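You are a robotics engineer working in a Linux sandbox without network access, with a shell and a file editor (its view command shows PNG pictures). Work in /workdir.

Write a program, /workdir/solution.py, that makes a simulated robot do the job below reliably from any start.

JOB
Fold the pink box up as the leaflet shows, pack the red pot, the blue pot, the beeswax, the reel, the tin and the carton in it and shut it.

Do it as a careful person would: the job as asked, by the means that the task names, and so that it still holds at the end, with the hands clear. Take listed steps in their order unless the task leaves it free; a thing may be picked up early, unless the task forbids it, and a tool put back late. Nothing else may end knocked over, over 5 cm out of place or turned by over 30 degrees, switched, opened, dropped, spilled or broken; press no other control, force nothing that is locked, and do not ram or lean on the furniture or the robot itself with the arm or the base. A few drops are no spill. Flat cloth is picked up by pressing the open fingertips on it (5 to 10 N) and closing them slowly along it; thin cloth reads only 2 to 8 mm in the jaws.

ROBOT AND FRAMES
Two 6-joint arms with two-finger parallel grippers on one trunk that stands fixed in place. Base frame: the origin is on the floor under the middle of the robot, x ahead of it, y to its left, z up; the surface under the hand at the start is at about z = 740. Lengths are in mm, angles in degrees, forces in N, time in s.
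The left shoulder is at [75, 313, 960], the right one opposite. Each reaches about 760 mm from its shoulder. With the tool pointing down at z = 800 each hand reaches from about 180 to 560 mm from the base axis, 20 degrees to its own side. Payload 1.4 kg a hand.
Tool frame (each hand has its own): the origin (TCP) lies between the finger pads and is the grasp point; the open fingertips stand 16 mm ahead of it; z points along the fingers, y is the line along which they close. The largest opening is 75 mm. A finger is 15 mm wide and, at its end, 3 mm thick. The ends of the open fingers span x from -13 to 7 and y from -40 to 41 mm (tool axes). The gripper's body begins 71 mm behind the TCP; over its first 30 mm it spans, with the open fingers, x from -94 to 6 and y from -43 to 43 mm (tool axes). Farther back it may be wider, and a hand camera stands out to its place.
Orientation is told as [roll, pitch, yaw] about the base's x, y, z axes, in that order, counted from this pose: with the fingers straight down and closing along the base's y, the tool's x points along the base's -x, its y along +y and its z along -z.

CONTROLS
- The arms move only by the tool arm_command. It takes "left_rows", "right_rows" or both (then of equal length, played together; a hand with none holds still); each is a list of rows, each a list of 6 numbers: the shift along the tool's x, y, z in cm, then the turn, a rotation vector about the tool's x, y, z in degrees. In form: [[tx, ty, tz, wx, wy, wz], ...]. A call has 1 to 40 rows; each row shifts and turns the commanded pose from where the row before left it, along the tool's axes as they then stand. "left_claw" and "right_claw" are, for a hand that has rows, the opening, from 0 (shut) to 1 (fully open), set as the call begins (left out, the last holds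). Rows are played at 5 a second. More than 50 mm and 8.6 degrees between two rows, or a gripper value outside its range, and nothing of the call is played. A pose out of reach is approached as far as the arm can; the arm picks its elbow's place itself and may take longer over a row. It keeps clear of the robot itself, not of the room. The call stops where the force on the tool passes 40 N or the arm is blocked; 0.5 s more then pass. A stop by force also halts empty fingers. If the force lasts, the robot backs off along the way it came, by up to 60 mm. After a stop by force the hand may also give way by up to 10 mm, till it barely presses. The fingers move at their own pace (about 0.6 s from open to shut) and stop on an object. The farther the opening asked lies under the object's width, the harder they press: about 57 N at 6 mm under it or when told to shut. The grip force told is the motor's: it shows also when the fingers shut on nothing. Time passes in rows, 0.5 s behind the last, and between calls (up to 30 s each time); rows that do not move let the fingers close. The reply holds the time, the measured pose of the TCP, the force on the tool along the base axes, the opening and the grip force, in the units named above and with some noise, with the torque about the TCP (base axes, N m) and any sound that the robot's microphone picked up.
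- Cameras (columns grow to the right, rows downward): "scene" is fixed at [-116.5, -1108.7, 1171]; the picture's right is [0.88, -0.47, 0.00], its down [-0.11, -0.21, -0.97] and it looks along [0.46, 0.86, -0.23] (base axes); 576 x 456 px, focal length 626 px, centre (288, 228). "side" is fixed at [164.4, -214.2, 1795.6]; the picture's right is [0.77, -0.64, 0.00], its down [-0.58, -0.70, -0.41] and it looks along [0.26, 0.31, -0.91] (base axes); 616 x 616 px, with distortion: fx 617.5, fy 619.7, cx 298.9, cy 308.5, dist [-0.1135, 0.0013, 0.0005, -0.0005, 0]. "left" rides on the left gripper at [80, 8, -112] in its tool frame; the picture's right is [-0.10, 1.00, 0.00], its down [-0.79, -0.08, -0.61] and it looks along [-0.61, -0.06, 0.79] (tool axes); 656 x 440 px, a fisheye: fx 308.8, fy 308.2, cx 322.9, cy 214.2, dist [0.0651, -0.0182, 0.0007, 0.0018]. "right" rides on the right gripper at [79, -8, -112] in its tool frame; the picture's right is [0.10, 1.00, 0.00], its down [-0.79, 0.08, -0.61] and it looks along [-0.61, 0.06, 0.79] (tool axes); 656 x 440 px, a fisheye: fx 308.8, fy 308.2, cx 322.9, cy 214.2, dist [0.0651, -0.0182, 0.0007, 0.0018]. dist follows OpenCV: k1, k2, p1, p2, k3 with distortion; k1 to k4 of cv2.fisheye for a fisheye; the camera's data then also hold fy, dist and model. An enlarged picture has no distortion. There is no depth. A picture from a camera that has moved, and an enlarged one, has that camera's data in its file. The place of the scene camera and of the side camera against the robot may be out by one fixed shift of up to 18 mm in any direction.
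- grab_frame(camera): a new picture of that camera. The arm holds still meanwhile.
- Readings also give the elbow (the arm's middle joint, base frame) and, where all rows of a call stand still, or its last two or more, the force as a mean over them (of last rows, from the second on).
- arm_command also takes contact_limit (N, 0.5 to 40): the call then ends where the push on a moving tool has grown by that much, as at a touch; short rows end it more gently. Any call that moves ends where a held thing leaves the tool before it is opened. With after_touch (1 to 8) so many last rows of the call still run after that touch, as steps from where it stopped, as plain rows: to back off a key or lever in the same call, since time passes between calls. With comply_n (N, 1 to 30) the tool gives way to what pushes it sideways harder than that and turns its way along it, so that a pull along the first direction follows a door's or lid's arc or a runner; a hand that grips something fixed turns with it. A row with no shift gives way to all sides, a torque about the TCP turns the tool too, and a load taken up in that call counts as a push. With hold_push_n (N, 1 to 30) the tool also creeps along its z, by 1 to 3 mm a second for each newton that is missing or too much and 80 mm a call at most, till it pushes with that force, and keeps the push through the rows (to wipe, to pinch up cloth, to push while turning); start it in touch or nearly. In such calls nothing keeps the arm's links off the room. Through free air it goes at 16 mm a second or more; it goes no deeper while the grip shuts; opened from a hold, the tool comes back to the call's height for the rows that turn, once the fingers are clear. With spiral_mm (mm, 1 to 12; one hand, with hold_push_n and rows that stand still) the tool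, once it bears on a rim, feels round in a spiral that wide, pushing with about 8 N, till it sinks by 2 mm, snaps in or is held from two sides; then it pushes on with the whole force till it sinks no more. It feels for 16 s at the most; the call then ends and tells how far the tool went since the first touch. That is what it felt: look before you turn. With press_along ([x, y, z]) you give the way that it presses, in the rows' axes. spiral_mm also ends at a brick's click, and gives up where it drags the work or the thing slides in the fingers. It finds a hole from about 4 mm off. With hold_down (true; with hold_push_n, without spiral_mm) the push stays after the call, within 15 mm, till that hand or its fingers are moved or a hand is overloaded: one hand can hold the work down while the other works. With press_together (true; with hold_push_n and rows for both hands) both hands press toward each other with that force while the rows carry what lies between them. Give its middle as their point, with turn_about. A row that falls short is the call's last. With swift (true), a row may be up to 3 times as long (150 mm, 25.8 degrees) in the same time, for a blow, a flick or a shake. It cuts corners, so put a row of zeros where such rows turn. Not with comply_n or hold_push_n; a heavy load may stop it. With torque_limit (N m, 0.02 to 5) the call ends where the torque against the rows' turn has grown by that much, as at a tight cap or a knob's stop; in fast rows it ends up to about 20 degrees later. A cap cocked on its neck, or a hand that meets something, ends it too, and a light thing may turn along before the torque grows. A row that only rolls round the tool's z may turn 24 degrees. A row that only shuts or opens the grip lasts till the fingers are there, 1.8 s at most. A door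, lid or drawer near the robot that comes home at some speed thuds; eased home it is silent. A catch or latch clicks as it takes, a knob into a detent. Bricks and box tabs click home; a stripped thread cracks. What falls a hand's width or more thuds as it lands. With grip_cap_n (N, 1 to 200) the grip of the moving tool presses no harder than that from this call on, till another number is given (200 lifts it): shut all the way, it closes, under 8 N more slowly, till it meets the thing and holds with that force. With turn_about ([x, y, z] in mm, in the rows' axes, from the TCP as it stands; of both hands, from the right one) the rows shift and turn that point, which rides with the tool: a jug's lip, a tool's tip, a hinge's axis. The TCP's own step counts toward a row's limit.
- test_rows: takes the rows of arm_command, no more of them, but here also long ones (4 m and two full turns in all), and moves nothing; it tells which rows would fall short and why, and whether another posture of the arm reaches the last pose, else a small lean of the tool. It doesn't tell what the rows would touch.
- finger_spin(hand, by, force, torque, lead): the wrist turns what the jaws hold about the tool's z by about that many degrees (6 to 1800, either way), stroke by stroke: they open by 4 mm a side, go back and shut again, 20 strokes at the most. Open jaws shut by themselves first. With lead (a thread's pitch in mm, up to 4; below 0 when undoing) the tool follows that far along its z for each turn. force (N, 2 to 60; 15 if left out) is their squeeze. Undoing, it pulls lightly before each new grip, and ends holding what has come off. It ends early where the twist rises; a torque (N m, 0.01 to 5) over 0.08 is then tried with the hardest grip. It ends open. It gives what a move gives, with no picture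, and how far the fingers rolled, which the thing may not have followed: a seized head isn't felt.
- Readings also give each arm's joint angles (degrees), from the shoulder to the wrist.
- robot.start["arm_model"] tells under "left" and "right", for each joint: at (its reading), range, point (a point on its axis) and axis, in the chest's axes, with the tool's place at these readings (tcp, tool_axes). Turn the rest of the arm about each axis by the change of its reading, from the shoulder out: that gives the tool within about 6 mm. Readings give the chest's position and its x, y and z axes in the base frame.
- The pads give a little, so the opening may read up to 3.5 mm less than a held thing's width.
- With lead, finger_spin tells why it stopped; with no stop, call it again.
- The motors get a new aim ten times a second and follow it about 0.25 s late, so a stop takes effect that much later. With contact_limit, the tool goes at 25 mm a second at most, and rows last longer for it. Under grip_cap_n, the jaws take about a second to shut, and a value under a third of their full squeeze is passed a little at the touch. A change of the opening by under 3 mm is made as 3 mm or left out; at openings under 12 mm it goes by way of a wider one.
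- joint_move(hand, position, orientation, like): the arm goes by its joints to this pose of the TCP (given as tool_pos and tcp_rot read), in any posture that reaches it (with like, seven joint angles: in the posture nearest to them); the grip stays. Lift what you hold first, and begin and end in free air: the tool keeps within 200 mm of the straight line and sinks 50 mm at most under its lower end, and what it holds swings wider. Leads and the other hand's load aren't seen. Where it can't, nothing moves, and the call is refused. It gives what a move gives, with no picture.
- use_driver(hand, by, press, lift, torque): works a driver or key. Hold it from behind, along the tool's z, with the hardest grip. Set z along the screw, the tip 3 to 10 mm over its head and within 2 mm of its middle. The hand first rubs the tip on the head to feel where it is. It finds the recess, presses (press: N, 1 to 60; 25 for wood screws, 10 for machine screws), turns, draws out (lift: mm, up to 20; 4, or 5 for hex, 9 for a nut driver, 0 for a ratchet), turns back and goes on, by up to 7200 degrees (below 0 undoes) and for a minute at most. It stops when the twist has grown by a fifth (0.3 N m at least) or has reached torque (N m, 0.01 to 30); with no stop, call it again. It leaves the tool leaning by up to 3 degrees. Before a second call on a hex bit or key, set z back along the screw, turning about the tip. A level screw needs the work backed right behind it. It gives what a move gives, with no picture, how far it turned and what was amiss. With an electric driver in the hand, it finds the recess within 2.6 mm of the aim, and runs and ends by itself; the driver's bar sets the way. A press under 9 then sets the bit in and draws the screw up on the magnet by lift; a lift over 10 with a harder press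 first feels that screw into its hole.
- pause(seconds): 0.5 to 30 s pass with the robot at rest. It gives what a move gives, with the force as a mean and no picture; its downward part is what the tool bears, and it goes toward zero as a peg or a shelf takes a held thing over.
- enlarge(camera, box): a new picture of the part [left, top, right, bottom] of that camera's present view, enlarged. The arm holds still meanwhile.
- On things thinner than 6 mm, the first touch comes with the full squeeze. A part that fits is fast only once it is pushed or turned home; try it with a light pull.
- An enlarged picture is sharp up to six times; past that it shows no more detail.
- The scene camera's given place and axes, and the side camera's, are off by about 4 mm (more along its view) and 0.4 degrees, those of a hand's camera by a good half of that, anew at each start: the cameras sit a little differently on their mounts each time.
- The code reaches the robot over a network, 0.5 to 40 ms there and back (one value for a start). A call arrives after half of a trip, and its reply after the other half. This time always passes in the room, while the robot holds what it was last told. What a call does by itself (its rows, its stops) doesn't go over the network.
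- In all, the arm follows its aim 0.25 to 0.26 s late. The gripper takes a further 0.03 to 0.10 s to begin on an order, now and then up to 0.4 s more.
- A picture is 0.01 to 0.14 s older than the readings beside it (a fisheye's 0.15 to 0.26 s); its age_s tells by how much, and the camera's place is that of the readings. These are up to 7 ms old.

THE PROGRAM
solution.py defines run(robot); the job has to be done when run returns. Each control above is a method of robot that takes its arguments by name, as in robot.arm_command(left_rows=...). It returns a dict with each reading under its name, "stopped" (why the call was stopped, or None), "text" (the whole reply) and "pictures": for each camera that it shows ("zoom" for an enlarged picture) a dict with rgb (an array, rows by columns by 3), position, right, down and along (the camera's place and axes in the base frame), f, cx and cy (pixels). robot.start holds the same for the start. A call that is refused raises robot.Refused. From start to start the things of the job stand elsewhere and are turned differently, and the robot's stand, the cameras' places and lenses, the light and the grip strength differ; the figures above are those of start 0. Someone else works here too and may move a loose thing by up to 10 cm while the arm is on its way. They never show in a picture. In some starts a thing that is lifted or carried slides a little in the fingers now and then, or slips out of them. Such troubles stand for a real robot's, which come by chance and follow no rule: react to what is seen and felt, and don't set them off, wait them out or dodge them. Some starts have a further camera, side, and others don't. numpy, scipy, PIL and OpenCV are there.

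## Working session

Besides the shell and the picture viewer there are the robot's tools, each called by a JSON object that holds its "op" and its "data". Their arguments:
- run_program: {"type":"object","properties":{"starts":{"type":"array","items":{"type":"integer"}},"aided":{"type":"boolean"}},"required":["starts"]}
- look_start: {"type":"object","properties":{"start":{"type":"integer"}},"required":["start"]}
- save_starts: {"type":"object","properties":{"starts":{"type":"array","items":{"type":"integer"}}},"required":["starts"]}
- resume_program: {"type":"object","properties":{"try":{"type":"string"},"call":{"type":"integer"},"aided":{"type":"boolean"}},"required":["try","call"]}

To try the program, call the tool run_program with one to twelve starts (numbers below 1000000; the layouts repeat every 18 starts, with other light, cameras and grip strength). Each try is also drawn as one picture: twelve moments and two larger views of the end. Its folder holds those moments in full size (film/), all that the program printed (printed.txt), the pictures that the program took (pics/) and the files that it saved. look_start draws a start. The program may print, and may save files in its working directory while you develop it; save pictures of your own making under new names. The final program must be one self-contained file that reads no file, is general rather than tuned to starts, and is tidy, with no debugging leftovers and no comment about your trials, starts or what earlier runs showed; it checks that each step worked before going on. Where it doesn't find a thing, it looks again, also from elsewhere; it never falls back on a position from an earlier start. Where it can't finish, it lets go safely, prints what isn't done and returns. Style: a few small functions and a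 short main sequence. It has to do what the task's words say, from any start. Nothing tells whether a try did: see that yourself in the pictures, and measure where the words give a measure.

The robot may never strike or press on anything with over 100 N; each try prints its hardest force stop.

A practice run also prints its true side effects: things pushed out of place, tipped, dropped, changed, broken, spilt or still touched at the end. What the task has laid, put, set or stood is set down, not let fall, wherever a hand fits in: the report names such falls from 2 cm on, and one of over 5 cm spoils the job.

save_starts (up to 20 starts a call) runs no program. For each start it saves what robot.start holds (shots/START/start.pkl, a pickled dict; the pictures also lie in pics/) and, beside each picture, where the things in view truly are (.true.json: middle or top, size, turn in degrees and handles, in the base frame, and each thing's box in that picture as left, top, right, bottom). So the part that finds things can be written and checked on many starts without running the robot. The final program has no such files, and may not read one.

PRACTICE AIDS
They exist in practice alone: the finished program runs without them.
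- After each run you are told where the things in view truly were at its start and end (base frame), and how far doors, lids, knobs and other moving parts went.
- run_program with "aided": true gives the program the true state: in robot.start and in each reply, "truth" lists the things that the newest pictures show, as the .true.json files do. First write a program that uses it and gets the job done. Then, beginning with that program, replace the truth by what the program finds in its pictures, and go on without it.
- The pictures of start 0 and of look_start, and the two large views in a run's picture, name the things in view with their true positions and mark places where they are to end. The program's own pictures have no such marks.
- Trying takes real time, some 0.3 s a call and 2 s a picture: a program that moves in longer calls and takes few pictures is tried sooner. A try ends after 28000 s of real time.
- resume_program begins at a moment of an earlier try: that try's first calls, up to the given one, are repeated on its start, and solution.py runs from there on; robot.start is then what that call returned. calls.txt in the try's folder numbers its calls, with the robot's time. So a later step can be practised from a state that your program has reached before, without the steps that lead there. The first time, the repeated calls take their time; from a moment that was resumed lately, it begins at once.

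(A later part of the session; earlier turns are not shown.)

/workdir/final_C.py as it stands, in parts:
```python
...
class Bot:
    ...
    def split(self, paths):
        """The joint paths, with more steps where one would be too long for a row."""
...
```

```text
truly, parts that move: pink box left front ear turns from 90 (shut) to 0 (open) degrees: -0 at the start, -78 to 172.1 on the way, 89.6 at the end; pink box inner wall turns from 90 (shut) to 0 (open) degrees: 0 at the start, 0 to 106.2 on the way, 90.7 at the end; pink box wall top turns from 90 (shut) to 0 (open) degrees: -0 at the start, -0.4 to 97.8 on the way, 88.4 at the end; pink box front wall turns from 90 (shut) to 0 (open) degrees: -0 at the start, -0.2 to 90.6 on the way, 89.4 at the end; pink box left side turns from 90 (shut) to 0 (open) degrees: -0 at the start, -0 to 161.2 on the way, 90.1 at the end; pink box lid flap turns from 90 (shut) to 0 (open) degrees: 0 at the start, 0 to 110.6 on the way, 84.8 at the end; pink box right front ear turns from 90 (shut) to 0 (open) degrees: -0 at the start, -39 to 172.1 on the way, 89.6 at the end; pink box left lid wing turns from 90 (shut) to 0 (open) degrees: 0 at the start, 0 to 172 on the way, 93.3 at the end
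The box is folded, packed and shut.

start 142: the program ran to its end; ended at 1335 s after 720 calls; force stops 0; side effects: none; picture: runs/122_start142/film.png
truly, at the start (base frame, mm): pink box middle [462.0, -127.0, 741.0], turned -166.0 degrees; red pot middle [476.0, 275.0, 751.0], turned -64.0 degrees; pink box inside top [462.0, -129.0, 743.0], turned -166.0 degrees; blue pot middle [627.0, -89.0, 751.0], turned -79.0 degrees; beeswax middle [689.0, -218.0, 749.0], turned 65.0 degrees; reel middle [616.0, 245.0, 750.0], turned 15.0 degrees; tin middle [667.0, 145.0, 749.0], turned -60.0 degrees; carton middle [596.0, 100.0, 750.0], turned 91.0 degrees; pink box right side middle [364.0, -152.0, 741.0], turned to 0.0 degrees (shut 90.0, open 0.0); pink box right front ear middle [338.0, -48.0, 741.0], turned to -0.0 degrees (shut 90.0, open 0.0); pink box front wall middle [436.0, -25.0, 741.0], turned to -0.0 degrees (shut 90.0, open 0.0); pink box wall top middle [429.0, 2.0, 741.0], turned to 0.0 degrees (shut 90.0, open 0.0); pink box right back ear middle [390.0, -254.0, 741.0], turned to 0.0 degrees (shut 90.0, open 0.0); pink box inner wall middle [423.0, 28.0, 741.0], turned to 0.0 degrees (shut 90.0, open 0.0); pink box back wall middle [488.0, -230.0, 741.0], turned to -0.0 degrees (shut 90.0, open 0.0); pink box left side middle [560.0, -103.0, 741.0], turned to -0.0 degrees (shut 90.0, open 0.0)
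truly, at the end (base frame, mm): pink box middle [400.0, 30.0, 741.0], turned 179.0 degrees; red pot middle [367.0, -22.0, 754.0], turned -152.0 degrees; pink box inside top [400.0, 29.0, 743.0], turned 179.0 degrees; blue pot middle [431.0, -22.0, 754.0], turned -114.0 degrees; beeswax middle [436.0, 19.0, 752.0], turned 35.0 degrees; reel middle [378.0, 20.0, 753.0], turned -69.0 degrees; tin middle [365.0, 65.0, 752.0], turned -136.0 degrees; carton middle [425.0, 60.0, 753.0], turned 0.0 degrees; pink box lid middle [400.0, 23.0, 786.0], turned to 94.8 degrees (shut 90.0, open 0.0); pink box right lid wing middle [329.0, 27.0, 768.0], turned to 93.1 degrees (shut 90.0, open 0.0); pink box right side middle [324.0, 31.0, 766.0], turned to 89.7 degrees (shut 90.0, open 0.0); pink box wall top middle [402.0, 109.0, 790.0], turned to 87.3 degrees (shut 90.0, open 0.0); pink box right front ear middle [354.0, 109.0, 766.0], turned to 89.6 degrees (shut 90.0, open 0.0); pink box inner wall middle [402.0, 105.0, 766.0], turned to 91.8 degrees (shut 90.0, open 0.0); pink box back wall middle [399.0, -52.0, 766.0], turned to 87.6 degrees (shut 90.0, open 0.0); pink box lid flap middle [401.0, 100.0, 764.0], turned to 84.9 degrees (shut 90.0, open 0.0)
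truly, parts that move: pink box right side turns from 90 (shut) to 0 (open) degrees: 0 at the start, 0 to 150.5 on the way, 89.7 at the end; pink box right front ear turns from 90 (shut) to 0 (open) degrees: -0 at the start, -40.1 to 172.1 on the way, 89.6 at the end; pink box front wall turns from 90 (shut) to 0 (open) degrees: -0 at the start, -0.3 to 90.7 on the way, 89.4 at the end; pink box wall top turns from 90 (shut) to 0 (open) degrees: 0 at the start, 0 to 97.5 on the way, 87.3 at the end; pink box right back ear turns from 90 (shut) to 0 (open) degrees: 0 at the start, -40 to 172.1 on the way, 90 at the end; pink box inner wall turns from 90 (shut) to 0 (open) degrees: 0 at the start, 0 to 110.1 on the way, 91.8 at the end; pink box back wall turns from 90 (shut) to 0 (open) degrees: -0 at the start, -1 to 90.5 on the way, 87.6 at the end; pink box left side turns from 90 (shut) to 0 (open) degrees: -0 at the start, -0 to 148.7 on the way, 90.2 at the end
The box is folded, packed and shut.

start 143: the program ran to its end; ended at 1408 s after 759 calls; force stops 0; side effects: none; picture: runs/122_start143/film.png
truly, at the start (base frame, mm): pink box middle [349.0, -269.0, 741.0], turned 24.0 degrees; red pot middle [406.0, 26.0, 751.0], turned -104.0 degrees; pink box inside top [348.0, -267.0, 743.0], turned 24.0 degrees; blue pot middle [499.0, -97.0, 751.0], turned 158.0 degrees; beeswax middle [435.0, -55.0, 749.0], turned 82.0 degrees; reel middle [482.0, 64.0, 750.0], turned -45.0 degrees; tin middle [568.0, -268.0, 749.0], turned -70.0 degrees; carton middle [557.0, -331.0, 750.0], turned 164.0 degrees; purple t-shirt middle [347.0, 519.0, 765.0], its own corners (two of the hem, then the upper outer ends) [[280.0, 517.0, 742.0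], [346.0, 494.0, 767.0], [324.0, 599.0, 741.0], [326.0, 441.0, 741.0]], the middle of its top edge [417.0, 592.0, 741.0], 20% lying open; pink box left side middle [257.0, -309.0, 741.0], turned to -0.0 degrees (shut 90.0, open 0.0); pink box left back ear middle [215.0, -213.0, 741.0], turned to 0.0 degrees (shut 90.0, open 0.0); pink box back wall middle [306.0, -172.0, 741.0], turned to -0.0 degrees (shut 90.0, open 0.0); pink box left front ear middle [300.0, -407.0, 741.0], turned to -0.0 degrees (shut 90.0, open 0.0); pink box front wall middle [392.0, -366.0, 741.0], turned to -0.0 degrees (shut 90.0, open 0.0); pink box wall top middle [403.0, -391.0, 741.0], turned to -0.0 degrees (shut 90.0, open 0.0); pink box right side middle [441.0, -228.0, 741.0], turned to -0.0 degrees (shut 90.0, open 0.0)
truly, at the end (base frame, mm): pink box middle [391.0, -30.0, 741.0], turned -2.0 degrees; red pot middle [427.0, 19.0, 754.0], turned -61.0 degrees; pink box inside top [391.0, -29.0, 743.0], turned -2.0 degrees; blue pot middle [366.0, 23.0, 754.0], turned -128.0 degrees; beeswax middle [361.0, -15.0, 752.0], turned 124.0 degrees; reel middle [418.0, -25.0, 753.0], turned -5.0 degrees; tin middle [426.0, -70.0, 752.0], turned 13.0 degrees; carton middle [367.0, -54.0, 753.0], turned 178.0 degrees; pink box lid middle [391.0, -23.0, 786.0], turned to 94.9 degrees (shut 90.0, open 0.0); purple t-shirt middle [347.0, 519.0, 765.0], its own corners (two of the hem, then the upper outer ends) [[280.0, 517.0, 742.0], [346.0, 494.0, 767.0], [324.0, 599.0, 741.0], [326.0, 441.0, 741.0]], the middle of its top edge [417.0, 592.0, 741.0], 20% lying open; pink box left lid wing middle [320.0, -23.0, 768.0], turned to 92.7 degrees (shut 90.0, open 0.0); pink box wall top middle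 [387.0, -109.0, 790.0], turned to 87.5 degrees (shut 90.0, open 0.0); pink box left side middle [314.0, -27.0, 766.0], turned to 89.7 degrees (shut 90.0, open 0.0); pink box left back ear middle [345.0, 50.0, 766.0], turned to 89.4 degrees (shut 90.0, open 0.0); pink box left front ear middle [340.0, -107.0, 766.0], turned to 89.6 degrees (shut 90.0, open 0.0); pink box inner wall middle [388.0, -105.0, 766.0], turned to 91.7 degrees (shut 90.0, open 0.0)
truly, parts that move: pink box left side turns from 90 (shut) to 0 (open) degrees: -0 at the start, -0 to 160.5 on the way, 89.7 at the end; pink box left back ear turns from 90 (shut) to 0 (open) degrees: 0 at the start, -74.9 to 172.1 on the way, 89.4 at the end; pink box back wall turns from 90 (shut) to 0 (open) degrees: -0 at the start, -0.5 to 90.6 on the way, 88 at the end; pink box left front ear turns from 90 (shut) to 0 (open) degrees: -0 at the start, -74.9 to 172.1 on the way, 89.6 at the end; pink box front wall turns from 90 (shut) to 0 (open) degrees: -0 at the start, -0.3 to 90.6 on the way, 89.4 at the end; pink box wall top turns from 90 (shut) to 0 (open) degrees: -0 at the start, -0.6 to 98.1 on the way, 87.5 at the end; pink box right side turns from 90 (shut) to 0 (open) degrees: -0 at the start, -0 to 149.1 on the way, 90.1 at the end; pink box right lid wing turns from 90 (shut) to 0 (open) degrees: 0 at the start, 0 to 172 on the way, 95.8 at the end
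The box is folded, packed and shut.

start 144: the program ran to its end; ended at 1441 s after 764 calls; force stops 0; side effects: none; picture: runs/122_start144/film.png
truly, at the start (base frame, mm): pink box middle [386.0, -24.0, 741.0], turned 5.0 degrees; red pot middle [537.0, 235.0, 751.0], turned -177.0 degrees; pink box inside top [386.0, -22.0, 743.0], turned 5.0 degrees; blue pot middle [512.0, 352.0, 751.0], turned 20.0 degrees; beeswax middle [591.0, -194.0, 749.0], turned 19.0 degrees; reel middle [608.0, 58.0, 750.0], turned 126.0 degrees; tin middle [535.0, 51.0, 749.0], turned -180.0 degrees; carton middle [607.0, -77.0, 750.0], turned 64.0 degrees; pink box left front ear middle [295.0, -139.0, 741.0], turned to -0.0 degrees (shut 90.0, open 0.0); pink box front wall middle [395.0, -129.0, 741.0], turned to -0.0 degrees (shut 90.0, open 0.0); pink box left side middle [286.0, -32.0, 741.0], turned to -0.0 degrees (shut 90.0, open 0.0); pink box wall top middle [398.0, -156.0, 741.0], turned to -0.0 degrees (shut 90.0, open 0.0); pink box inner wall middle [400.0, -183.0, 741.0], turned to 0.0 degrees (shut 90.0, open 0.0); pink box right front ear middle [496.0, -122.0, 741.0], turned to -0.0 degrees (shut 90.0, open 0.0); pink box left back ear middle [277.0, 73.0, 741.0], turned to 0.0 degrees (shut 90.0, open 0.0); pink box right side middle [486.0, -15.0, 741.0], turned to -0.0 degrees (shut 90.0, open 0.0)
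truly, at the end (base frame, mm): pink box middle [396.0, -37.0, 741.0], turned -4.0 degrees; red pot middle [432.0, 11.0, 754.0], turned 168.0 degrees; pink box inside top [396.0, -35.0, 743.0], turned -4.0 degrees; blue pot middle [370.0, 20.0, 754.0], turned -31.0 degrees; beeswax middle [367.0, -26.0, 752.0], turned 93.0 degrees; reel middle [422.0, -30.0, 753.0], turned 140.0 degrees; tin middle [431.0, -71.0, 752.0], turned -128.0 degrees; carton middle [369.0, -63.0, 753.0], turned -2.0 degrees; pink box lid middle [396.0, -30.0, 786.0], turned to 94.7 degrees (shut 90.0, open 0.0); pink box left lid wing middle [325.0, -28.0, 768.0], turned to 92.7 degrees (shut 90.0, open 0.0); pink box left side middle [319.0, -32.0, 766.0], turned to 89.6 degrees (shut 90.0, open 0.0); pink box wall top middle [391.0, -116.0, 790.0], turned to 86.1 degrees (shut 90.0, open 0.0); pink box left back ear middle [351.0, 44.0, 766.0], turned to 89.8 degrees (shut 90.0, open 0.0); pink box left front ear middle [344.0, -113.0, 766.0], turned to 89.6 degrees (shut 90.0, open 0.0); pink box back wall middle [401.0, 45.0, 766.0], turned to 87.7 degrees (shut 90.0, open 0.0); pink box inner wall middle [391.0, -112.0, 766.0], turned to 93.0 degrees (shut 90.0, open 0.0)
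truly, parts that move: pink box left front ear turns from 90 (shut) to 0 (open) degrees: -0 at the start, -66.3 to 172.1 on the way, 89.6 at the end; pink box front wall turns from 90 (shut) to 0 (open) degrees: -0 at the start, -0.3 to 90.6 on the way, 89.4 at the end; pink box left side turns from 90 (shut) to 0 (open) degrees: -0 at the start, -0 to 158.4 on the way, 89.6 at the end; pink box wall top turns from 90 (shut) to 0 (open) degrees: -0 at the start, -0.9 to 96.9 on the way, 86.1 at the end; pink box inner wall turns from 90 (shut) to 0 (open) degrees: 0 at the start, 0 to 108.9 on the way, 93 at the end; pink box right front ear turns from 90 (shut) to 0 (open) degrees: -0 at the start, -38.8 to 172.1 on the way, 89.6 at the end; pink box left back ear turns from 90 (shut) to 0 (open) degrees: 0 at the start, -66.3 to 172.1 on the way, 89.8 at the end; pink box right side turns from 90 (shut) to 0 (open) degrees: -0 at the start, -0 to 149.4 on the way, 89.1 at the end
The box is folded, packed and shut.

start 145: the program ran to its end; ended at 3074 s after 1458 calls; force stops 8, the hardest at 42 N; side effects: none; picture: runs/122_start145/film.png
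truly, at the start (base frame, mm): pink box middle [385.0, -34.0, 741.0], turned -15.0 degrees; red pot middle [639.0, 81.0, 751.0], turned -147.0 degrees; pink box inside top [386.0, -32.0, 743.0], turned -15.0 degrees; blue pot middle [632.0, -15.0, 751.0], turned 95.0 degrees; beeswax middle [605.0, -109.0, 749.0], turned 114.0 degrees; reel middle [597.0, 172.0, 750.0], turned -11.0 degrees; tin middle [530.0, -170.0, 749.0], turned 162.0 degrees; carton middle [640.0, -225.0, 750.0], turned 173.0 degrees; pink box left back ear middle [316.0, 94.0, 741.0], turned to 0.0 degrees (shut 90.0, open 0.0); pink box left lid wing middle [352.0, 192.0, 741.0], turned to 0.0 degrees (shut 90.0, open 0.0); pink box back wall middle [413.0, 68.0, 741.0], turned to -0.0 degrees (shut 90.0, open 0.0); pink box left side middle [288.0, -8.0, 741.0], turned to -0.0 degrees (shut 90.0, open 0.0); pink box left front ear middle [260.0, -111.0, 741.0], turned to -0.0 degrees (shut 90.0, open 0.0); pink box wall top middle [351.0, -162.0, 741.0], turned to -0.0 degrees (shut 90.0, open 0.0); pink box inner wall middle [344.0, -188.0, 741.0], turned to 0.0 degrees (shut 90.0, open 0.0); pink box front wall middle [358.0, -136.0, 741.0], turned to -0.0 degrees (shut 90.0, open 0.0)
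truly, at the end (base frame, mm): pink box middle [394.0, -11.0, 741.0], turned 3.0 degrees; red pot middle [639.0, 81.0, 751.0], turned -147.0 degrees; pink box inside top [394.0, -9.0, 743.0], turned 3.0 degrees; blue pot middle [632.0, -15.0, 751.0], turned 95.0 degrees; beeswax middle [605.0, -109.0, 749.0], turned 114.0 degrees; reel middle [597.0, 172.0, 750.0], turned -11.0 degrees; tin middle [516.0, -213.0, 749.0], turned 158.0 degrees; carton middle [640.0, -225.0, 750.0], turned 173.0 degrees; pink box lid flap middle [378.0, 291.0, 742.0], turned to 0.0 degrees (shut 90.0, open 0.0); pink box left lid wing middle [292.0, 194.0, 742.0], turned to 0.0 degrees (shut 90.0, open 0.0); pink box lid middle [383.0, 195.0, 742.0], turned to -0.1 degrees (shut 90.0, open 0.0); teal peg bar middle [436.0, -578.0, 753.0], turned -87.0 degrees; purple t-shirt middle [447.0, 619.0, 765.0], its own corners (two of the hem, then the upper outer ends) [[380.0, 617.0, 742.0], [446.0, 594.0, 767.0], [424.0, 699.0, 741.0], [426.0, 541.0, 741.0]], the middle of its top edge [517.0, 691.0, 741.0], 20% lying open; pink box wall top middle [400.0, -123.0, 783.0], turned to 12.3 degrees (shut 90.0, open 0.0); pink peg bar middle [486.0, -582.0, 753.0], turned 88.0 degrees; pink box inner wall middle [399.0, -104.0, 799.0], turned to 81.5 degrees (shut 90.0, open 0.0)
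truly, parts that move: pink box left back ear turns from 90 (shut) to 0 (open) degrees: 0 at the start, -74 to 172.1 on the way, 89.6 at the end; pink box left lid wing turns from 90 (shut) to 0 (open) degrees: 0 at the start, 0 to 0.3 on the way, 0 at the end; pink box back wall turns from 90 (shut) to 0 (open) degrees: -0 at the start, -0.8 to 14.8 on the way, 0.2 at the end; pink box left side turns from 90 (shut) to 0 (open) degrees: -0 at the start, -0 to 160.3 on the way, 89.8 at the end; pink box left front ear turns from 90 (shut) to 0 (open) degrees: -0 at the start, -74 to 172.1 on the way, 92.2 at the end; pink box wall top turns from 90 (shut) to 0 (open) degrees: -0 at the start, -10.3 to 68.9 on the way, 12.3 at the end; pink box inner wall turns from 90 (shut) to 0 (open) degrees: 0 at the start, 0 to 139.3 on the way, 81.5 at the end; pink box front wall turns from 90 (shut) to 0 (open) degrees: -0 at the start, -0.3 to 91.4 on the way, 52.7 at the end
Stopped: the front wall is not locked. Not done: locking the front wall, bringing the things within reach, folding the back wall up, folding the wings and the flap, packing the red pot, packing the blue pot, packing the beeswax, packing the reel, packing the tin, packing the carton, shutting the lid.

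start 146: the program ran to its end; ended at 794 s after 450 calls; force stops 0; side effects: none; picture: runs/122_start146/film.png
truly, at the start (base frame, mm): pink box middle [446.0, -51.0, 741.0], turned -13.0 degrees; red pot middle [702.0, 137.0, 751.0], turned 158.0 degrees; pink box inside top [446.0, -49.0, 743.0], turned -13.0 degrees; blue pot middle [625.0, -87.0, 751.0], turned 131.0 degrees; beeswax middle [581.0, -231.0, 749.0], turned 137.0 degrees; reel middle [727.0, -65.0, 750.0], turned 64.0 degrees; tin middle [650.0, -266.0, 749.0], turned -176.0 degrees; carton middle [575.0, -318.0, 750.0], turned 4.0 degrees; pink box left back ear middle [372.0, 74.0, 741.0], turned to 0.0 degrees (shut 90.0, open 0.0); pink box inner wall middle [409.0, -207.0, 741.0], turned to 0.0 degrees (shut 90.0, open 0.0); pink box left side middle [348.0, -28.0, 741.0], turned to -0.0 degrees (shut 90.0, open 0.0); pink box left lid wing middle [405.0, 174.0, 741.0], turned to 0.0 degrees (shut 90.0, open 0.0); pink box wall top middle [416.0, -181.0, 741.0], turned to -0.0 degrees (shut 90.0, open 0.0); pink box back wall middle [470.0, 52.0, 741.0], turned to -0.0 degrees (shut 90.0, open 0.0); pink box front wall middle [422.0, -154.0, 741.0], turned to -0.0 degrees (shut 90.0, open 0.0); pink box lid middle [493.0, 150.0, 741.0], turned to 0.0 degrees (shut 90.0, open 0.0)
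truly, at the end (base frame, mm): pink box middle [376.0, -43.0, 741.0], turned -1.0 degrees; red pot middle [702.0, 137.0, 751.0], turned 158.0 degrees; pink box inside top [376.0, -42.0, 743.0], turned -1.0 degrees; blue pot middle [625.0, -87.0, 751.0], turned 131.0 degrees; beeswax middle [581.0, -231.0, 749.0], turned 137.0 degrees; reel middle [727.0, -65.0, 750.0], turned 64.0 degrees; tin middle [650.0, -266.0, 749.0], turned -176.0 degrees; carton middle [575.0, -318.0, 750.0], turned 4.0 degrees; pink box lid flap middle [380.0, 259.0, 742.0], turned to 0.1 degrees (shut 90.0, open 0.0); pink box inner wall middle [374.0, -204.0, 742.0], turned to -0.0 degrees (shut 90.0, open 0.0); pink box left lid wing middle [288.0, 167.0, 742.0], turned to 0.1 degrees (shut 90.0, open 0.0); pink box left front ear middle [280.0, -144.0, 765.0], turned to -37.8 degrees (shut 90.0, open 0.0); pink box wall top middle [374.0, -176.0, 742.0], turned to -0.1 degrees (shut 90.0, open 0.0); pink box lid middle [378.0, 163.0, 742.0], turned to -0.3 degrees (shut 90.0, open 0.0); pink box front wall middle [375.0, -149.0, 742.0], turned to 0.1 degrees (shut 90.0, open 0.0); purple t-shirt middle [497.0, 569.0, 765.0], its own corners (two of the hem, then the upper outer ends) [[430.0, 567.0, 742.0], [496.0, 544.0, 767.0], [474.0, 649.0, 741.0], [476.0, 491.0, 741.0]], the middle of its top edge [567.0, 641.0, 741.0], 20% lying open
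truly, parts that move: pink box left back ear turns from 90 (shut) to 0 (open) degrees: 0 at the start, -75.2 to 0.1 on the way, -37.9 at the end; pink box inner wall turns from 90 (shut) to 0 (open) degrees: 0 at the start, 0 to 0 on the way, -0 at the end; pink box left side turns from 90 (shut) to 0 (open) degrees: -0 at the start, -0 to 160.6 on the way, 89.1 at the end; pink box left lid wing turns from 90 (shut) to 0 (open) degrees: 0 at the start, 0 to 0.3 on the way, 0.1 at the end; pink box wall top turns from 90 (shut) to 0 (open) degrees: -0 at the start, -0.1 to -0 on the way, -0.1 at the end; pink box back wall turns from 90 (shut) to 0 (open) degrees: -0 at the start, -0 to 0.4 on the way, 0.2 at the end; pink box front wall turns from 90 (shut) to 0 (open) degrees: -0 at the start, -0 to 0.2 on the way, 0.1 at the end; pink box lid turns from 90 (shut) to 0 (open) degrees: 0 at the start, -0.5 to 0 on the way, -0.3 at the end
Stopped: the side- does not stay folded. Not done: folding the side walls, turning the front ears in, turning the back ears in, locking the front wall, bringing the things within reach, folding the back wall up, folding the wings and the flap, packing the red pot, packing the blue pot, packing the beeswax, packing the reel, packing the tin, packing the carton, shutting the lid.

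start 147: the program ran to its end; ended at 1390 s after 722 calls; force stops 0; side effects: none; picture: runs/122_start147/film.png
truly, at the start (base frame, mm): pink box middle [401.0, 26.0, 741.0], turned 29.0 degrees; red pot middle [600.0, 359.0, 751.0], turned -87.0 degrees; pink box inside top [400.0, 27.0, 743.0], turned 29.0 degrees; blue pot middle [676.0, 117.0, 751.0], turned 113.0 degrees; beeswax middle [611.0, -129.0, 749.0], turned -129.0 degrees; reel middle [589.0, 82.0, 750.0], turned 80.0 degrees; tin middle [605.0, 295.0, 749.0], turned 70.0 degrees; carton middle [639.0, -10.0, 750.0], turned -139.0 degrees; teal peg bar middle [436.0, -478.0, 753.0], turned -87.0 degrees; pink peg bar middle [486.0, -482.0, 753.0], turned 88.0 degrees; pink peg bar middle [536.0, -478.0, 753.0], turned -89.0 degrees; purple t-shirt middle [447.0, 719.0, 765.0], its own corners (two of the hem, then the upper outer ends) [[380.0, 717.0, 742.0], [446.0, 694.0, 767.0], [424.0, 799.0, 741.0], [426.0, 641.0, 741.0]], the middle of its top edge [517.0, 791.0, 741.0], 20% lying open; yellow peg bar middle [586.0, -482.0, 753.0], turned -87.0 degrees; teal peg bar middle [636.0, -478.0, 753.0], turned -92.0 degrees; pink box lid flap middle [255.0, 290.0, 741.0], turned to 0.0 degrees (shut 90.0, open 0.0); stud rail middle [654.0, -608.0, 748.0], turned -1.0 degrees
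truly, at the end (base frame, mm): pink box middle [405.0, -48.0, 741.0], turned 2.0 degrees; red pot middle [436.0, 5.0, 754.0], turned -80.0 degrees; pink box inside top [405.0, -47.0, 743.0], turned 2.0 degrees; blue pot middle [376.0, 0.0, 754.0], turned 122.0 degrees; beeswax middle [373.0, -38.0, 752.0], turned -55.0 degrees; reel middle [432.0, -38.0, 753.0], turned -10.0 degrees; tin middle [443.0, -78.0, 752.0], turned -3.0 degrees; carton middle [382.0, -75.0, 753.0], turned 2.0 degrees; pink box lid middle [404.0, -41.0, 786.0], turned to 94.9 degrees (shut 90.0, open 0.0); pink box left lid wing middle [334.0, -46.0, 768.0], turned to 93.4 degrees (shut 90.0, open 0.0); pink box wall top middle [407.0, -127.0, 790.0], turned to 87.0 degrees (shut 90.0, open 0.0); pink box left side middle [328.0, -51.0, 766.0], turned to 89.9 degrees (shut 90.0, open 0.0); pink box left back ear middle [353.0, 29.0, 765.0], turned to 89.4 degrees (shut 90.0, open 0.0); pink box left front ear middle [360.0, -128.0, 766.0], turned to 89.6 degrees (shut 90.0, open 0.0); pink box inner wall middle [407.0, -123.0, 766.0], turned to 92.1 degrees (shut 90.0, open 0.0); pink box lid flap middle [407.0, -118.0, 763.0], turned to 84.8 degrees (shut 90.0, open 0.0)
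truly, parts that move: pink box lid flap turns from 90 (shut) to 0 (open) degrees: 0 at the start, 0 to 113 on the way, 84.8 at the end; pink box lid turns from 90 (shut) to 0 (open) degrees: -0 at the start, -0.6 to 94.9 on the way, 94.9 at the end; pink box left side turns from 90 (shut) to 0 (open) degrees: -0 at the start, -0 to 161 on the way, 89.9 at the end; pink box left front ear turns from 90 (shut) to 0 (open) degrees: -0 at the start, -77.6 to 172.1 on the way, 89.6 at the end; pink box back wall turns from 90 (shut) to 0 (open) degrees: -0 at the start, -0.5 to 90.6 on the way, 90.5 at the end; pink box left lid wing turns from 90 (shut) to 0 (open) degrees: 0 at the start, 0 to 172 on the way, 93.4 at the end; pink box left back ear turns from 90 (shut) to 0 (open) degrees: 0 at the start, -77.6 to 172.1 on the way, 89.4 at the end; pink box right lid wing turns from 90 (shut) to 0 (open) degrees: 0 at the start, 0 to 172 on the way, 93.8 at the end
The box is folded, packed and shut.

start 148: the program ran to its end; ended at 1257 s after 674 calls; force stops 0; side effects: none; picture: runs/122_start148/film.png
truly, at the start (base frame, mm): pink box middle [369.0, -75.0, 741.0], turned -10.0 degrees; red pot middle [560.0, 60.0, 751.0], turned -143.0 degrees; pink box inside top [369.0, -74.0, 743.0], turned -10.0 degrees; blue pot middle [561.0, -37.0, 751.0], turned -4.0 degrees; beeswax middle [541.0, -313.0, 749.0], turned 22.0 degrees; reel middle [577.0, 238.0, 750.0], turned 22.0 degrees; tin middle [576.0, -145.0, 749.0], turned -73.0 degrees; carton middle [666.0, -89.0, 750.0], turned -138.0 degrees; pink box wall top middle [346.0, -207.0, 741.0], turned to -0.0 degrees (shut 90.0, open 0.0); pink box front wall middle [351.0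, -180.0, 741.0], turned to -0.0 degrees (shut 90.0, open 0.0); pink box inner wall middle [341.0, -233.0, 741.0], turned to 0.0 degrees (shut 90.0, open 0.0); purple t-shirt middle [447.0, 519.0, 765.0], its own corners (two of the hem, then the upper outer ends) [[380.0, 517.0, 742.0], [446.0, 494.0, 767.0], [424.0, 599.0, 741.0], [426.0, 441.0, 741.0]], the middle of its top edge [517.0, 591.0, 741.0], 20% lying open; pink box left front ear middle [251.0, -164.0, 741.0], turned to -0.0 degrees (shut 90.0, open 0.0); pink box right front ear middle [450.0, -199.0, 741.0], turned to -0.0 degrees (shut 90.0, open 0.0); pink box left side middle [270.0, -58.0, 741.0], turned to -0.0 degrees (shut 90.0, open 0.0); pink box right side middle [468.0, -93.0, 741.0], turned to -0.0 degrees (shut 90.0, open 0.0)
truly, at the end (base frame, mm): pink box middle [388.0, -36.0, 741.0], turned -1.0 degrees; red pot middle [422.0, 16.0, 754.0], turned 148.0 degrees; pink box inside top [388.0, -34.0, 743.0], turned -1.0 degrees; blue pot middle [360.0, 14.0, 754.0], turned 58.0 degrees; beeswax middle [358.0, -28.0, 752.0], turned 114.0 degrees; reel middle [416.0, -25.0, 753.0], turned 7.0 degrees; tin middle [424.0, -75.0, 752.0], turned 0.0 degrees; carton middle [365.0, -66.0, 753.0], turned -2.0 degrees; pink box lid middle [388.0, -29.0, 786.0], turned to 94.5 degrees (shut 90.0, open 0.0); pink box left lid wing middle [317.0, -30.0, 768.0], turned to 93.8 degrees (shut 90.0, open 0.0); pink box wall top middle [387.0, -114.0, 790.0], turned to 86.9 degrees (shut 90.0, open 0.0); pink box left side middle [311.0, -35.0, 766.0], turned to 89.6 degrees (shut 90.0, open 0.0); pink box left back ear middle [339.0, 43.0, 766.0], turned to 90.1 degrees (shut 90.0, open 0.0); pink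 box left front ear middle [339.0, -113.0, 766.0], turned to 89.6 degrees (shut 90.0, open 0.0); pink box inner wall middle [387.0, -110.0, 766.0], turned to 92.3 degrees (shut 90.0, open 0.0); pink box back wall middle [389.0, 47.0, 766.0], turned to 88.0 degrees (shut 90.0, open 0.0)
truly, parts that move: pink box wall top turns from 90 (shut) to 0 (open) degrees: -0 at the start, -0 to 97.5 on the way, 86.9 at the end; pink box front wall turns from 90 (shut) to 0 (open) degrees: -0 at the start, -0.3 to 90.6 on the way, 89.4 at the end; pink box inner wall turns from 90 (shut) to 0 (open) degrees: 0 at the start, 0 to 108.7 on the way, 92.3 at the end; pink box left front ear turns from 90 (shut) to 0 (open) degrees: -0 at the start, -75.4 to 172.1 on the way, 89.6 at the end; pink box right front ear turns from 90 (shut) to 0 (open) degrees: -0 at the start, -38.5 to 172.1 on the way, 89.6 at the end; pink box left side turns from 90 (shut) to 0 (open) degrees: -0 at the start, -0 to 160.7 on the way, 89.6 at the end; pink box right side turns from 90 (shut) to 0 (open) degrees: -0 at the start, -0 to 149.2 on the way, 89.4 at the end; pink box left lid wing turns from 90 (shut) to 0 (open) degrees: 0 at the start, 0 to 172 on the way, 93.8 at the end
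The box is folded, packed and shut.

start 149: the program ran to its end; ended at 1347 s after 720 calls; force stops 1, the hardest at 40 N; side effects: none; picture: runs/122_start149/film.png
truly, at the start (base frame, mm): pink box middle [372.0, 26.0, 741.0], turned -12.0 degrees; red pot middle [597.0, 183.0, 751.0], turned -40.0 degrees; pink box inside top [372.0, 28.0, 743.0], turned -12.0 degrees; blue pot middle [603.0, 39.0, 751.0], turned 51.0 degrees; beeswax middle [510.0, -207.0, 749.0], turned 157.0 degrees; reel middle [564.0, 111.0, 750.0], turned 7.0 degrees; tin middle [611.0, -105.0, 749.0], turned -166.0 degrees; carton middle [537.0, -111.0, 750.0], turned -169.0 degrees; pink box inner wall middle [339.0, -130.0, 741.0], turned to 0.0 degrees (shut 90.0, open 0.0); pink box wall top middle [344.0, -104.0, 741.0], turned to -0.0 degrees (shut 90.0, open 0.0); pink box front wall middle [350.0, -77.0, 741.0], turned to -0.0 degrees (shut 90.0, open 0.0); pink box right front ear middle [448.0, -99.0, 741.0], turned to -0.0 degrees (shut 90.0, open 0.0); pink box left front ear middle [251.0, -58.0, 741.0], turned to -0.0 degrees (shut 90.0, open 0.0); pink box right side middle [470.0, 6.0, 741.0], turned to -0.0 degrees (shut 90.0, open 0.0); pink box left lid wing middle [326.0, 250.0, 741.0], turned to 0.0 degrees (shut 90.0, open 0.0); pink box lid flap middle [433.0, 322.0, 741.0], turned to 0.0 degrees (shut 90.0, open 0.0)
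truly, at the end (base frame, mm): pink box middle [389.0, -40.0, 741.0], turned -2.0 degrees; red pot middle [425.0, 10.0, 754.0], turned -17.0 degrees; pink box inside top [389.0, -39.0, 743.0], turned -2.0 degrees; blue pot middle [361.0, 14.0, 754.0], turned 97.0 degrees; beeswax middle [358.0, -29.0, 752.0], turned -128.0 degrees; reel middle [415.0, -31.0, 753.0], turned -1.0 degrees; tin middle [424.0, -73.0, 752.0], turned -98.0 degrees; carton middle [362.0, -69.0, 753.0], turned -3.0 degrees; pink box lid middle [389.0, -33.0, 786.0], turned to 94.9 degrees (shut 90.0, open 0.0); pink box left lid wing middle [318.0, -33.0, 768.0], turned to 93.1 degrees (shut 90.0, open 0.0); pink box left side middle [312.0, -37.0, 766.0], turned to 89.6 degrees (shut 90.0, open 0.0); pink box wall top middle [386.0, -119.0, 790.0], turned to 88.0 degrees (shut 90.0, open 0.0); pink box left back ear middle [342.0, 40.0, 766.0], turned to 89.5 degrees (shut 90.0, open 0.0); pink box left front ear middle [338.0, -117.0, 766.0], turned to 89.6 degrees (shut 90.0, open 0.0); pink box back wall middle [392.0, 42.0, 766.0], turned to 87.6 degrees (shut 90.0, open 0.0); pink box inner wall middle [386.0, -115.0, 766.0], turned to 91.1 degrees (shut 90.0, open 0.0)
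truly, parts that move: pink box inner wall turns from 90 (shut) to 0 (open) degrees: 0 at the start, 0 to 103.8 on the way, 91.1 at the end; pink box wall top turns from 90 (shut) to 0 (open) degrees: -0 at the start, -1.1 to 97.6 on the way, 88 at the end; pink box front wall turns from 90 (shut) to 0 (open) degrees: -0 at the start, -0.3 to 90.6 on the way, 89.4 at the end; pink box right front ear turns from 90 (shut) to 0 (open) degrees: -0 at the start, -38.3 to 172.1 on the way, 89.6 at the end; pink box left front ear turns from 90 (shut) to 0 (open) degrees: -0 at the start, -61.8 to 172.1 on the way, 89.6 at the end; pink box right side turns from 90 (shut) to 0 (open) degrees: -0 at the start, -0 to 149.1 on the way, 90.6 at the end; pink box left lid wing turns from 90 (shut) to 0 (open) degrees: 0 at the start, 0 to 172 on the way, 93.1 at the end; pink box lid flap turns from 90 (shut) to 0 (open) degrees: 0 at the start, 0 to 112.3 on the way, 84.8 at the end
The box is folded, packed and shut.

start 150: the program ran to its end; ended at 1290 s after 691 calls; force stops 0; side effects: none; picture: runs/122_start150/film.png
truly, at the start (base frame, mm): pink box middle [391.0, -122.0, 741.0], turned 20.0 degrees; red pot middle [603.0, -155.0, 751.0], turned -132.0 degrees; pink box inside top [390.0, -120.0, 743.0], turned 20.0 degrees; blue pot middle [656.0, -3.0, 751.0], turned -93.0 degrees; beeswax middle [564.0, -310.0, 749.0], turned 87.0 degrees; reel middle [617.0, 156.0, 750.0], turned 88.0 degrees; tin middle [617.0, -226.0, 749.0], turned 75.0 degrees; carton middle [563.0, -53.0, 750.0], turned -70.0 degrees; pink box left front ear middle [333.0, -257.0, 741.0], turned to -0.0 degrees (shut 90.0, open 0.0); pink box front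 wall middle [427.0, -221.0, 741.0], turned to -0.0 degrees (shut 90.0, open 0.0); pink box wall top middle [436.0, -247.0, 741.0], turned to -0.0 degrees (shut 90.0, open 0.0); pink box inner wall middle [446.0, -272.0, 741.0], turned to 0.0 degrees (shut 90.0, open 0.0); pink box left side middle [296.0, -156.0, 741.0], turned to -0.0 degrees (shut 90.0, open 0.0); pink box right front ear middle [522.0, -188.0, 741.0], turned to -0.0 degrees (shut 90.0, open 0.0); purple t-shirt middle [447.0, 519.0, 765.0], its own corners (two of the hem, then the upper outer ends) [[380.0, 517.0, 742.0], [446.0, 494.0, 767.0], [424.0, 599.0, 741.0], [426.0, 441.0, 741.0]], the middle of its top edge [517.0, 591.0, 741.0], 20% lying open; pink box left back ear middle [261.0, -57.0, 741.0], turned to 0.0 degrees (shut 90.0, open 0.0)
truly, at the end (base frame, mm): pink box middle [401.0, -45.0, 741.0], turned 4.0 degrees; red pot middle [429.0, 6.0, 754.0], turned -54.0 degrees; pink box inside top [401.0, -43.0, 743.0], turned 4.0 degrees; blue pot middle [370.0, 4.0, 754.0], turned -41.0 degrees; beeswax middle [370.0, -38.0, 752.0], turned -177.0 degrees; reel middle [426.0, -41.0, 753.0], turned 98.0 degrees; tin middle [439.0, -81.0, 752.0], turned 161.0 degrees; carton middle [379.0, -82.0, 753.0], turned 4.0 degrees; pink box lid middle [400.0, -38.0, 786.0], turned to 94.9 degrees (shut 90.0, open 0.0); pink box left lid wing middle [330.0, -44.0, 768.0], turned to 93.0 degrees (shut 90.0, open 0.0); pink box left side middle [324.0, -49.0, 766.0], turned to 89.7 degrees (shut 90.0, open 0.0); pink box wall top middle [406.0, -123.0, 790.0], turned to 87.0 degrees (shut 90.0, open 0.0); pink box left back ear middle [346.0, 31.0, 766.0], turned to 89.6 degrees (shut 90.0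, open 0.0); pink box left front ear middle [358.0, -126.0, 766.0], turned to 89.6 degrees (shut 90.0, open 0.0); pink box inner wall middle [405.0, -119.0, 766.0], turned to 92.1 degrees (shut 90.0, open 0.0); pink box back wall middle [396.0, 38.0, 766.0], turned to 87.5 degrees (shut 90.0, open 0.0)
truly, parts that move: pink box left front ear turns from 90 (shut) to 0 (open) degrees: -0 at the start, -50.9 to 172.1 on the way, 89.6 at the end; pink box front wall turns from 90 (shut) to 0 (open) degrees: -0 at the start, -0.3 to 90.6 on the way, 89.4 at the end; pink box wall top turns from 90 (shut) to 0 (open) degrees: -0 at the start, -0.4 to 97.2 on the way, 87 at the end; pink box inner wall turns from 90 (shut) to 0 (open) degrees: 0 at the start, 0 to 111.1 on the way, 92.1 at the end; pink box left side turns from 90 (shut) to 0 (open) degrees: -0 at the start, -0 to 153.8 on the way, 89.7 at the end; pink box right front ear turns from 90 (shut) to 0 (open) degrees: -0 at the start, -37 to 172.1 on the way, 89.6 at the end; pink box left back ear turns from 90 (shut) to 0 (open) degrees: 0 at the start, -50.8 to 172.1 on the way, 89.6 at the end; pink box lid turns from 90 (shut) to 0 (open) degrees: 0 at the start, -0.7 to 94.9 on the way, 94.9 at the end
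The box is folded, packed and shut.
```

```bash
cd /workdir; ls runs/122_start146/pics | grep png | sort -n | tr '\n' ' '; python3 - <<'E'
import glob
from PIL import Image, ImageDraw
def mont(fs,w,out,c=4):
    ims=[]
    for f in fs:
        i=Image.open(f).convert('RGB'); i=i.resize((w,int(i.height*w/i.width))); ImageDraw.Draw(i).text((4,4),f.split('/')[-1],fill=(255,255,0)); ims.append(i)
    h=ims[0].height
    W=Image.new('RGB',(w*c,h*((len(ims)+c-1)//c)))
    for j,i in enumerate(ims): W.paste(i,(w*(j%c),h*(j//c)))
    W.save(out)
fs=sorted(glob.glob('runs/122_start146/pics/*right.png'),key=lambda f:int(f.split('/')[-1].split('_')[0]))
fs=[f for f in fs if int(f.split('/')[-1].split('_')[0])>70][:16]
mont(fs,400,'pics/m1.png')
E
```

```text
000_left.png 000_right.png 000_scene.png 000_side.png 006_left.png 008_right.png 012_left.png 014_right.png 018_left.png 020_right.png 024_left.png 026_right.png 030_left.png 032_right.png 036_left.png 038_right.png 041_left.png 044_right.png 047_left.png 049_right.png 053_left.png 055_right.png 070_left.png 072_right.png 076_left.png 078_right.png 082_left.png 084_right.png 088_left.png 090_right.png 094_left.png 096_right.png 103_right.png 120_right.png 136_right.png 149_right.png 167_right.png 183_right.png 196_right.png 210_right.png 223_right.png 236_right.png 249_right.png 262_right.png 276_right.png 289_right.png 302_right.png 315_right.png 328_right.png 341_right.png 354_right.png 367_right.png 380_right.png 392_right.png 405_right.png 418_right.png 430_right.png 443_right.png 455_right.png 468_right.png 480_right.png 493_right.png 
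```

View /workdir/pics/m1.png

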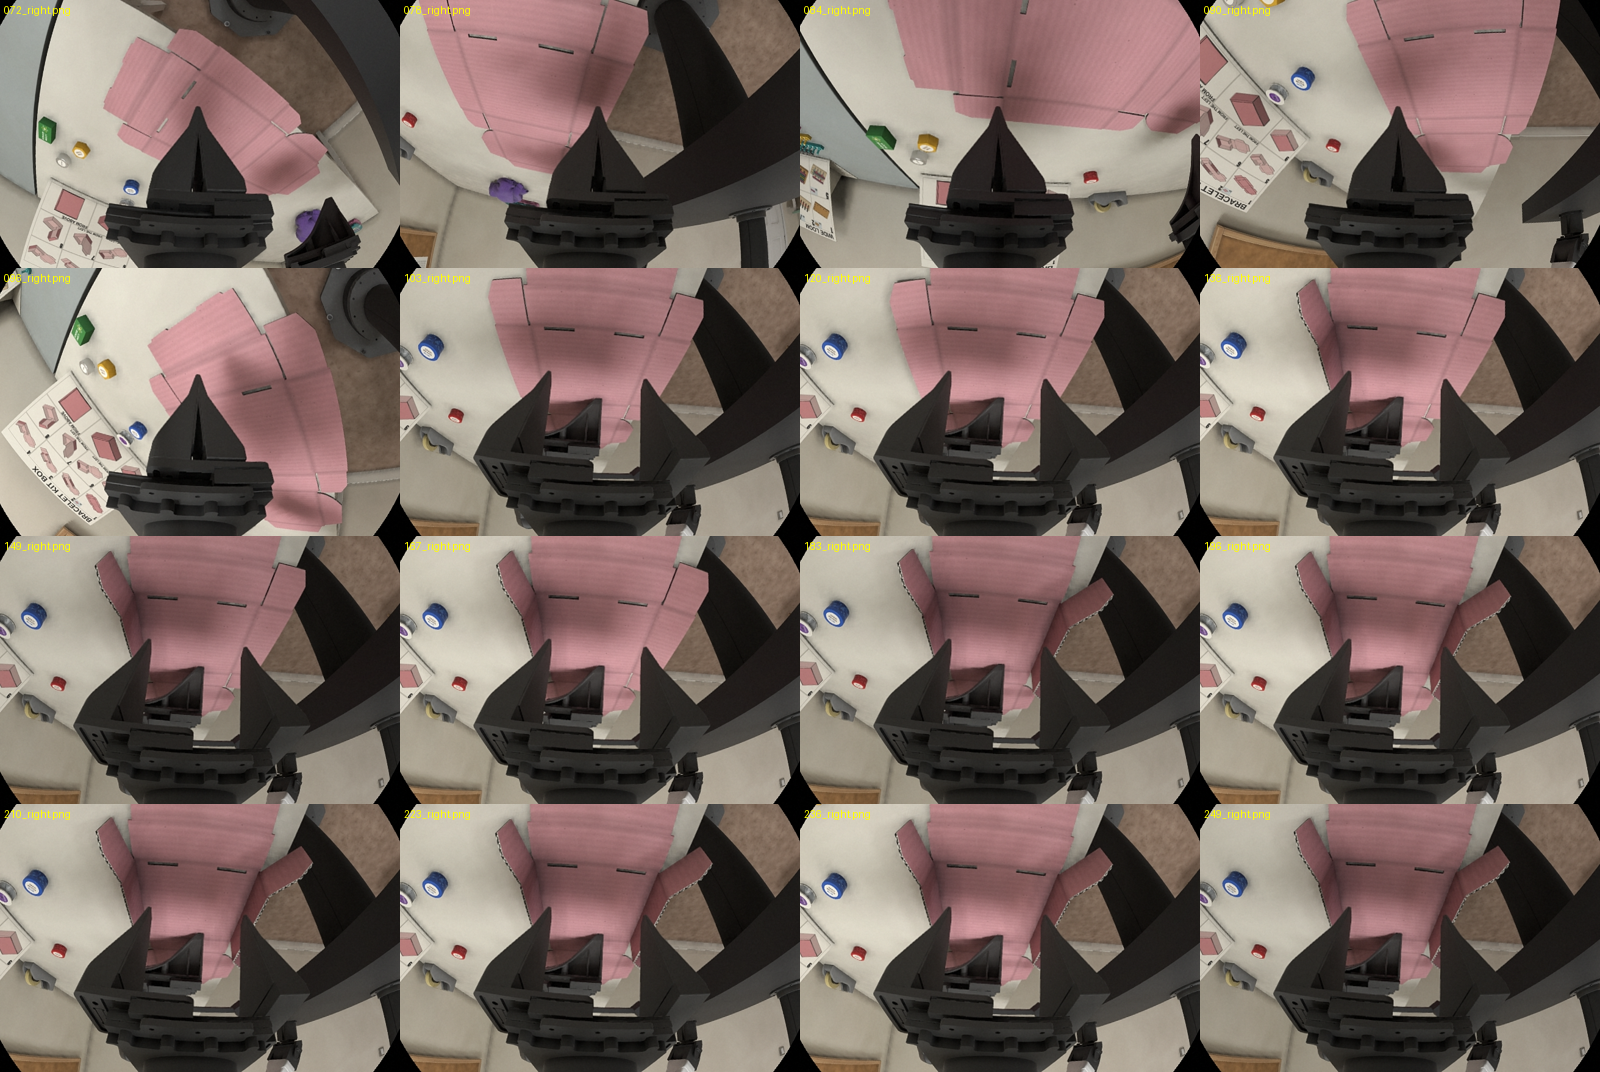

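```bash
cd /workdir; cat > mm.py <<'E'
import glob,sys
from PIL import Image, ImageDraw
run,cam,a,n,w=sys.argv[1],sys.argv[2],int(sys.argv[3]),int(sys.argv[4]),int(sys.argv[5])
fs=sorted(glob.glob(f'runs/{run}/pics/*{cam}.png'),key=lambda f:int(f.split('/')[-1].split('_')[0]))
fs=[f for f in fs if int(f.split('/')[-1].split('_')[0])>=a][:n]
ims=[]
for f in fs:
    i=Image.open(f).convert('RGB'); i=i.resize((w,int(i.height*w/i.width))); ImageDraw.Draw(i).text((4,4),f.split('/')[-1],fill=(255,255,0)); ims.append(i)
h=ims[0].height;c=1640//w
W=Image.new('RGB',(w*c,h*((len(ims)+c-1)//c)))
for j,i in enumerate(ims): W.paste(i,(w*(j%c),h*(j//c)))
W.save('pics/m1.png')
E
ls runs/122_start145/pics | grep png | sort -n | sed 's/_right.png/r/;s/_left.png/l/' | tr '\n' ' '; python3 mm.py 122_start145 right 235 12 410
```

```text
000l 000r 000_scene.png 000_side.png 006l 008r 012l 014r 018l 020r 024l 026r 030l 032r 036l 038r 041l 044r 047l 049r 053l 055r 060r 083l 085r 089l 091r 095l 097r 101l 103r 107l 109r 116r 132r 149r 165r 177r 189r 205r 220r 230r 248r 263r 272r 281l 298l 314l 322l 332r 349r 364r 374r 410r 446r 484r 520r 558r 593r 627r 661r 704r 738r 773r 810r 843r 877r 913r 946r 978r 1012r 1046r 1077r 1120r 1157r 1188r 1223r 1258r 1291r 1325r 1359r 1393r 1426r 1462r 1496r 
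```

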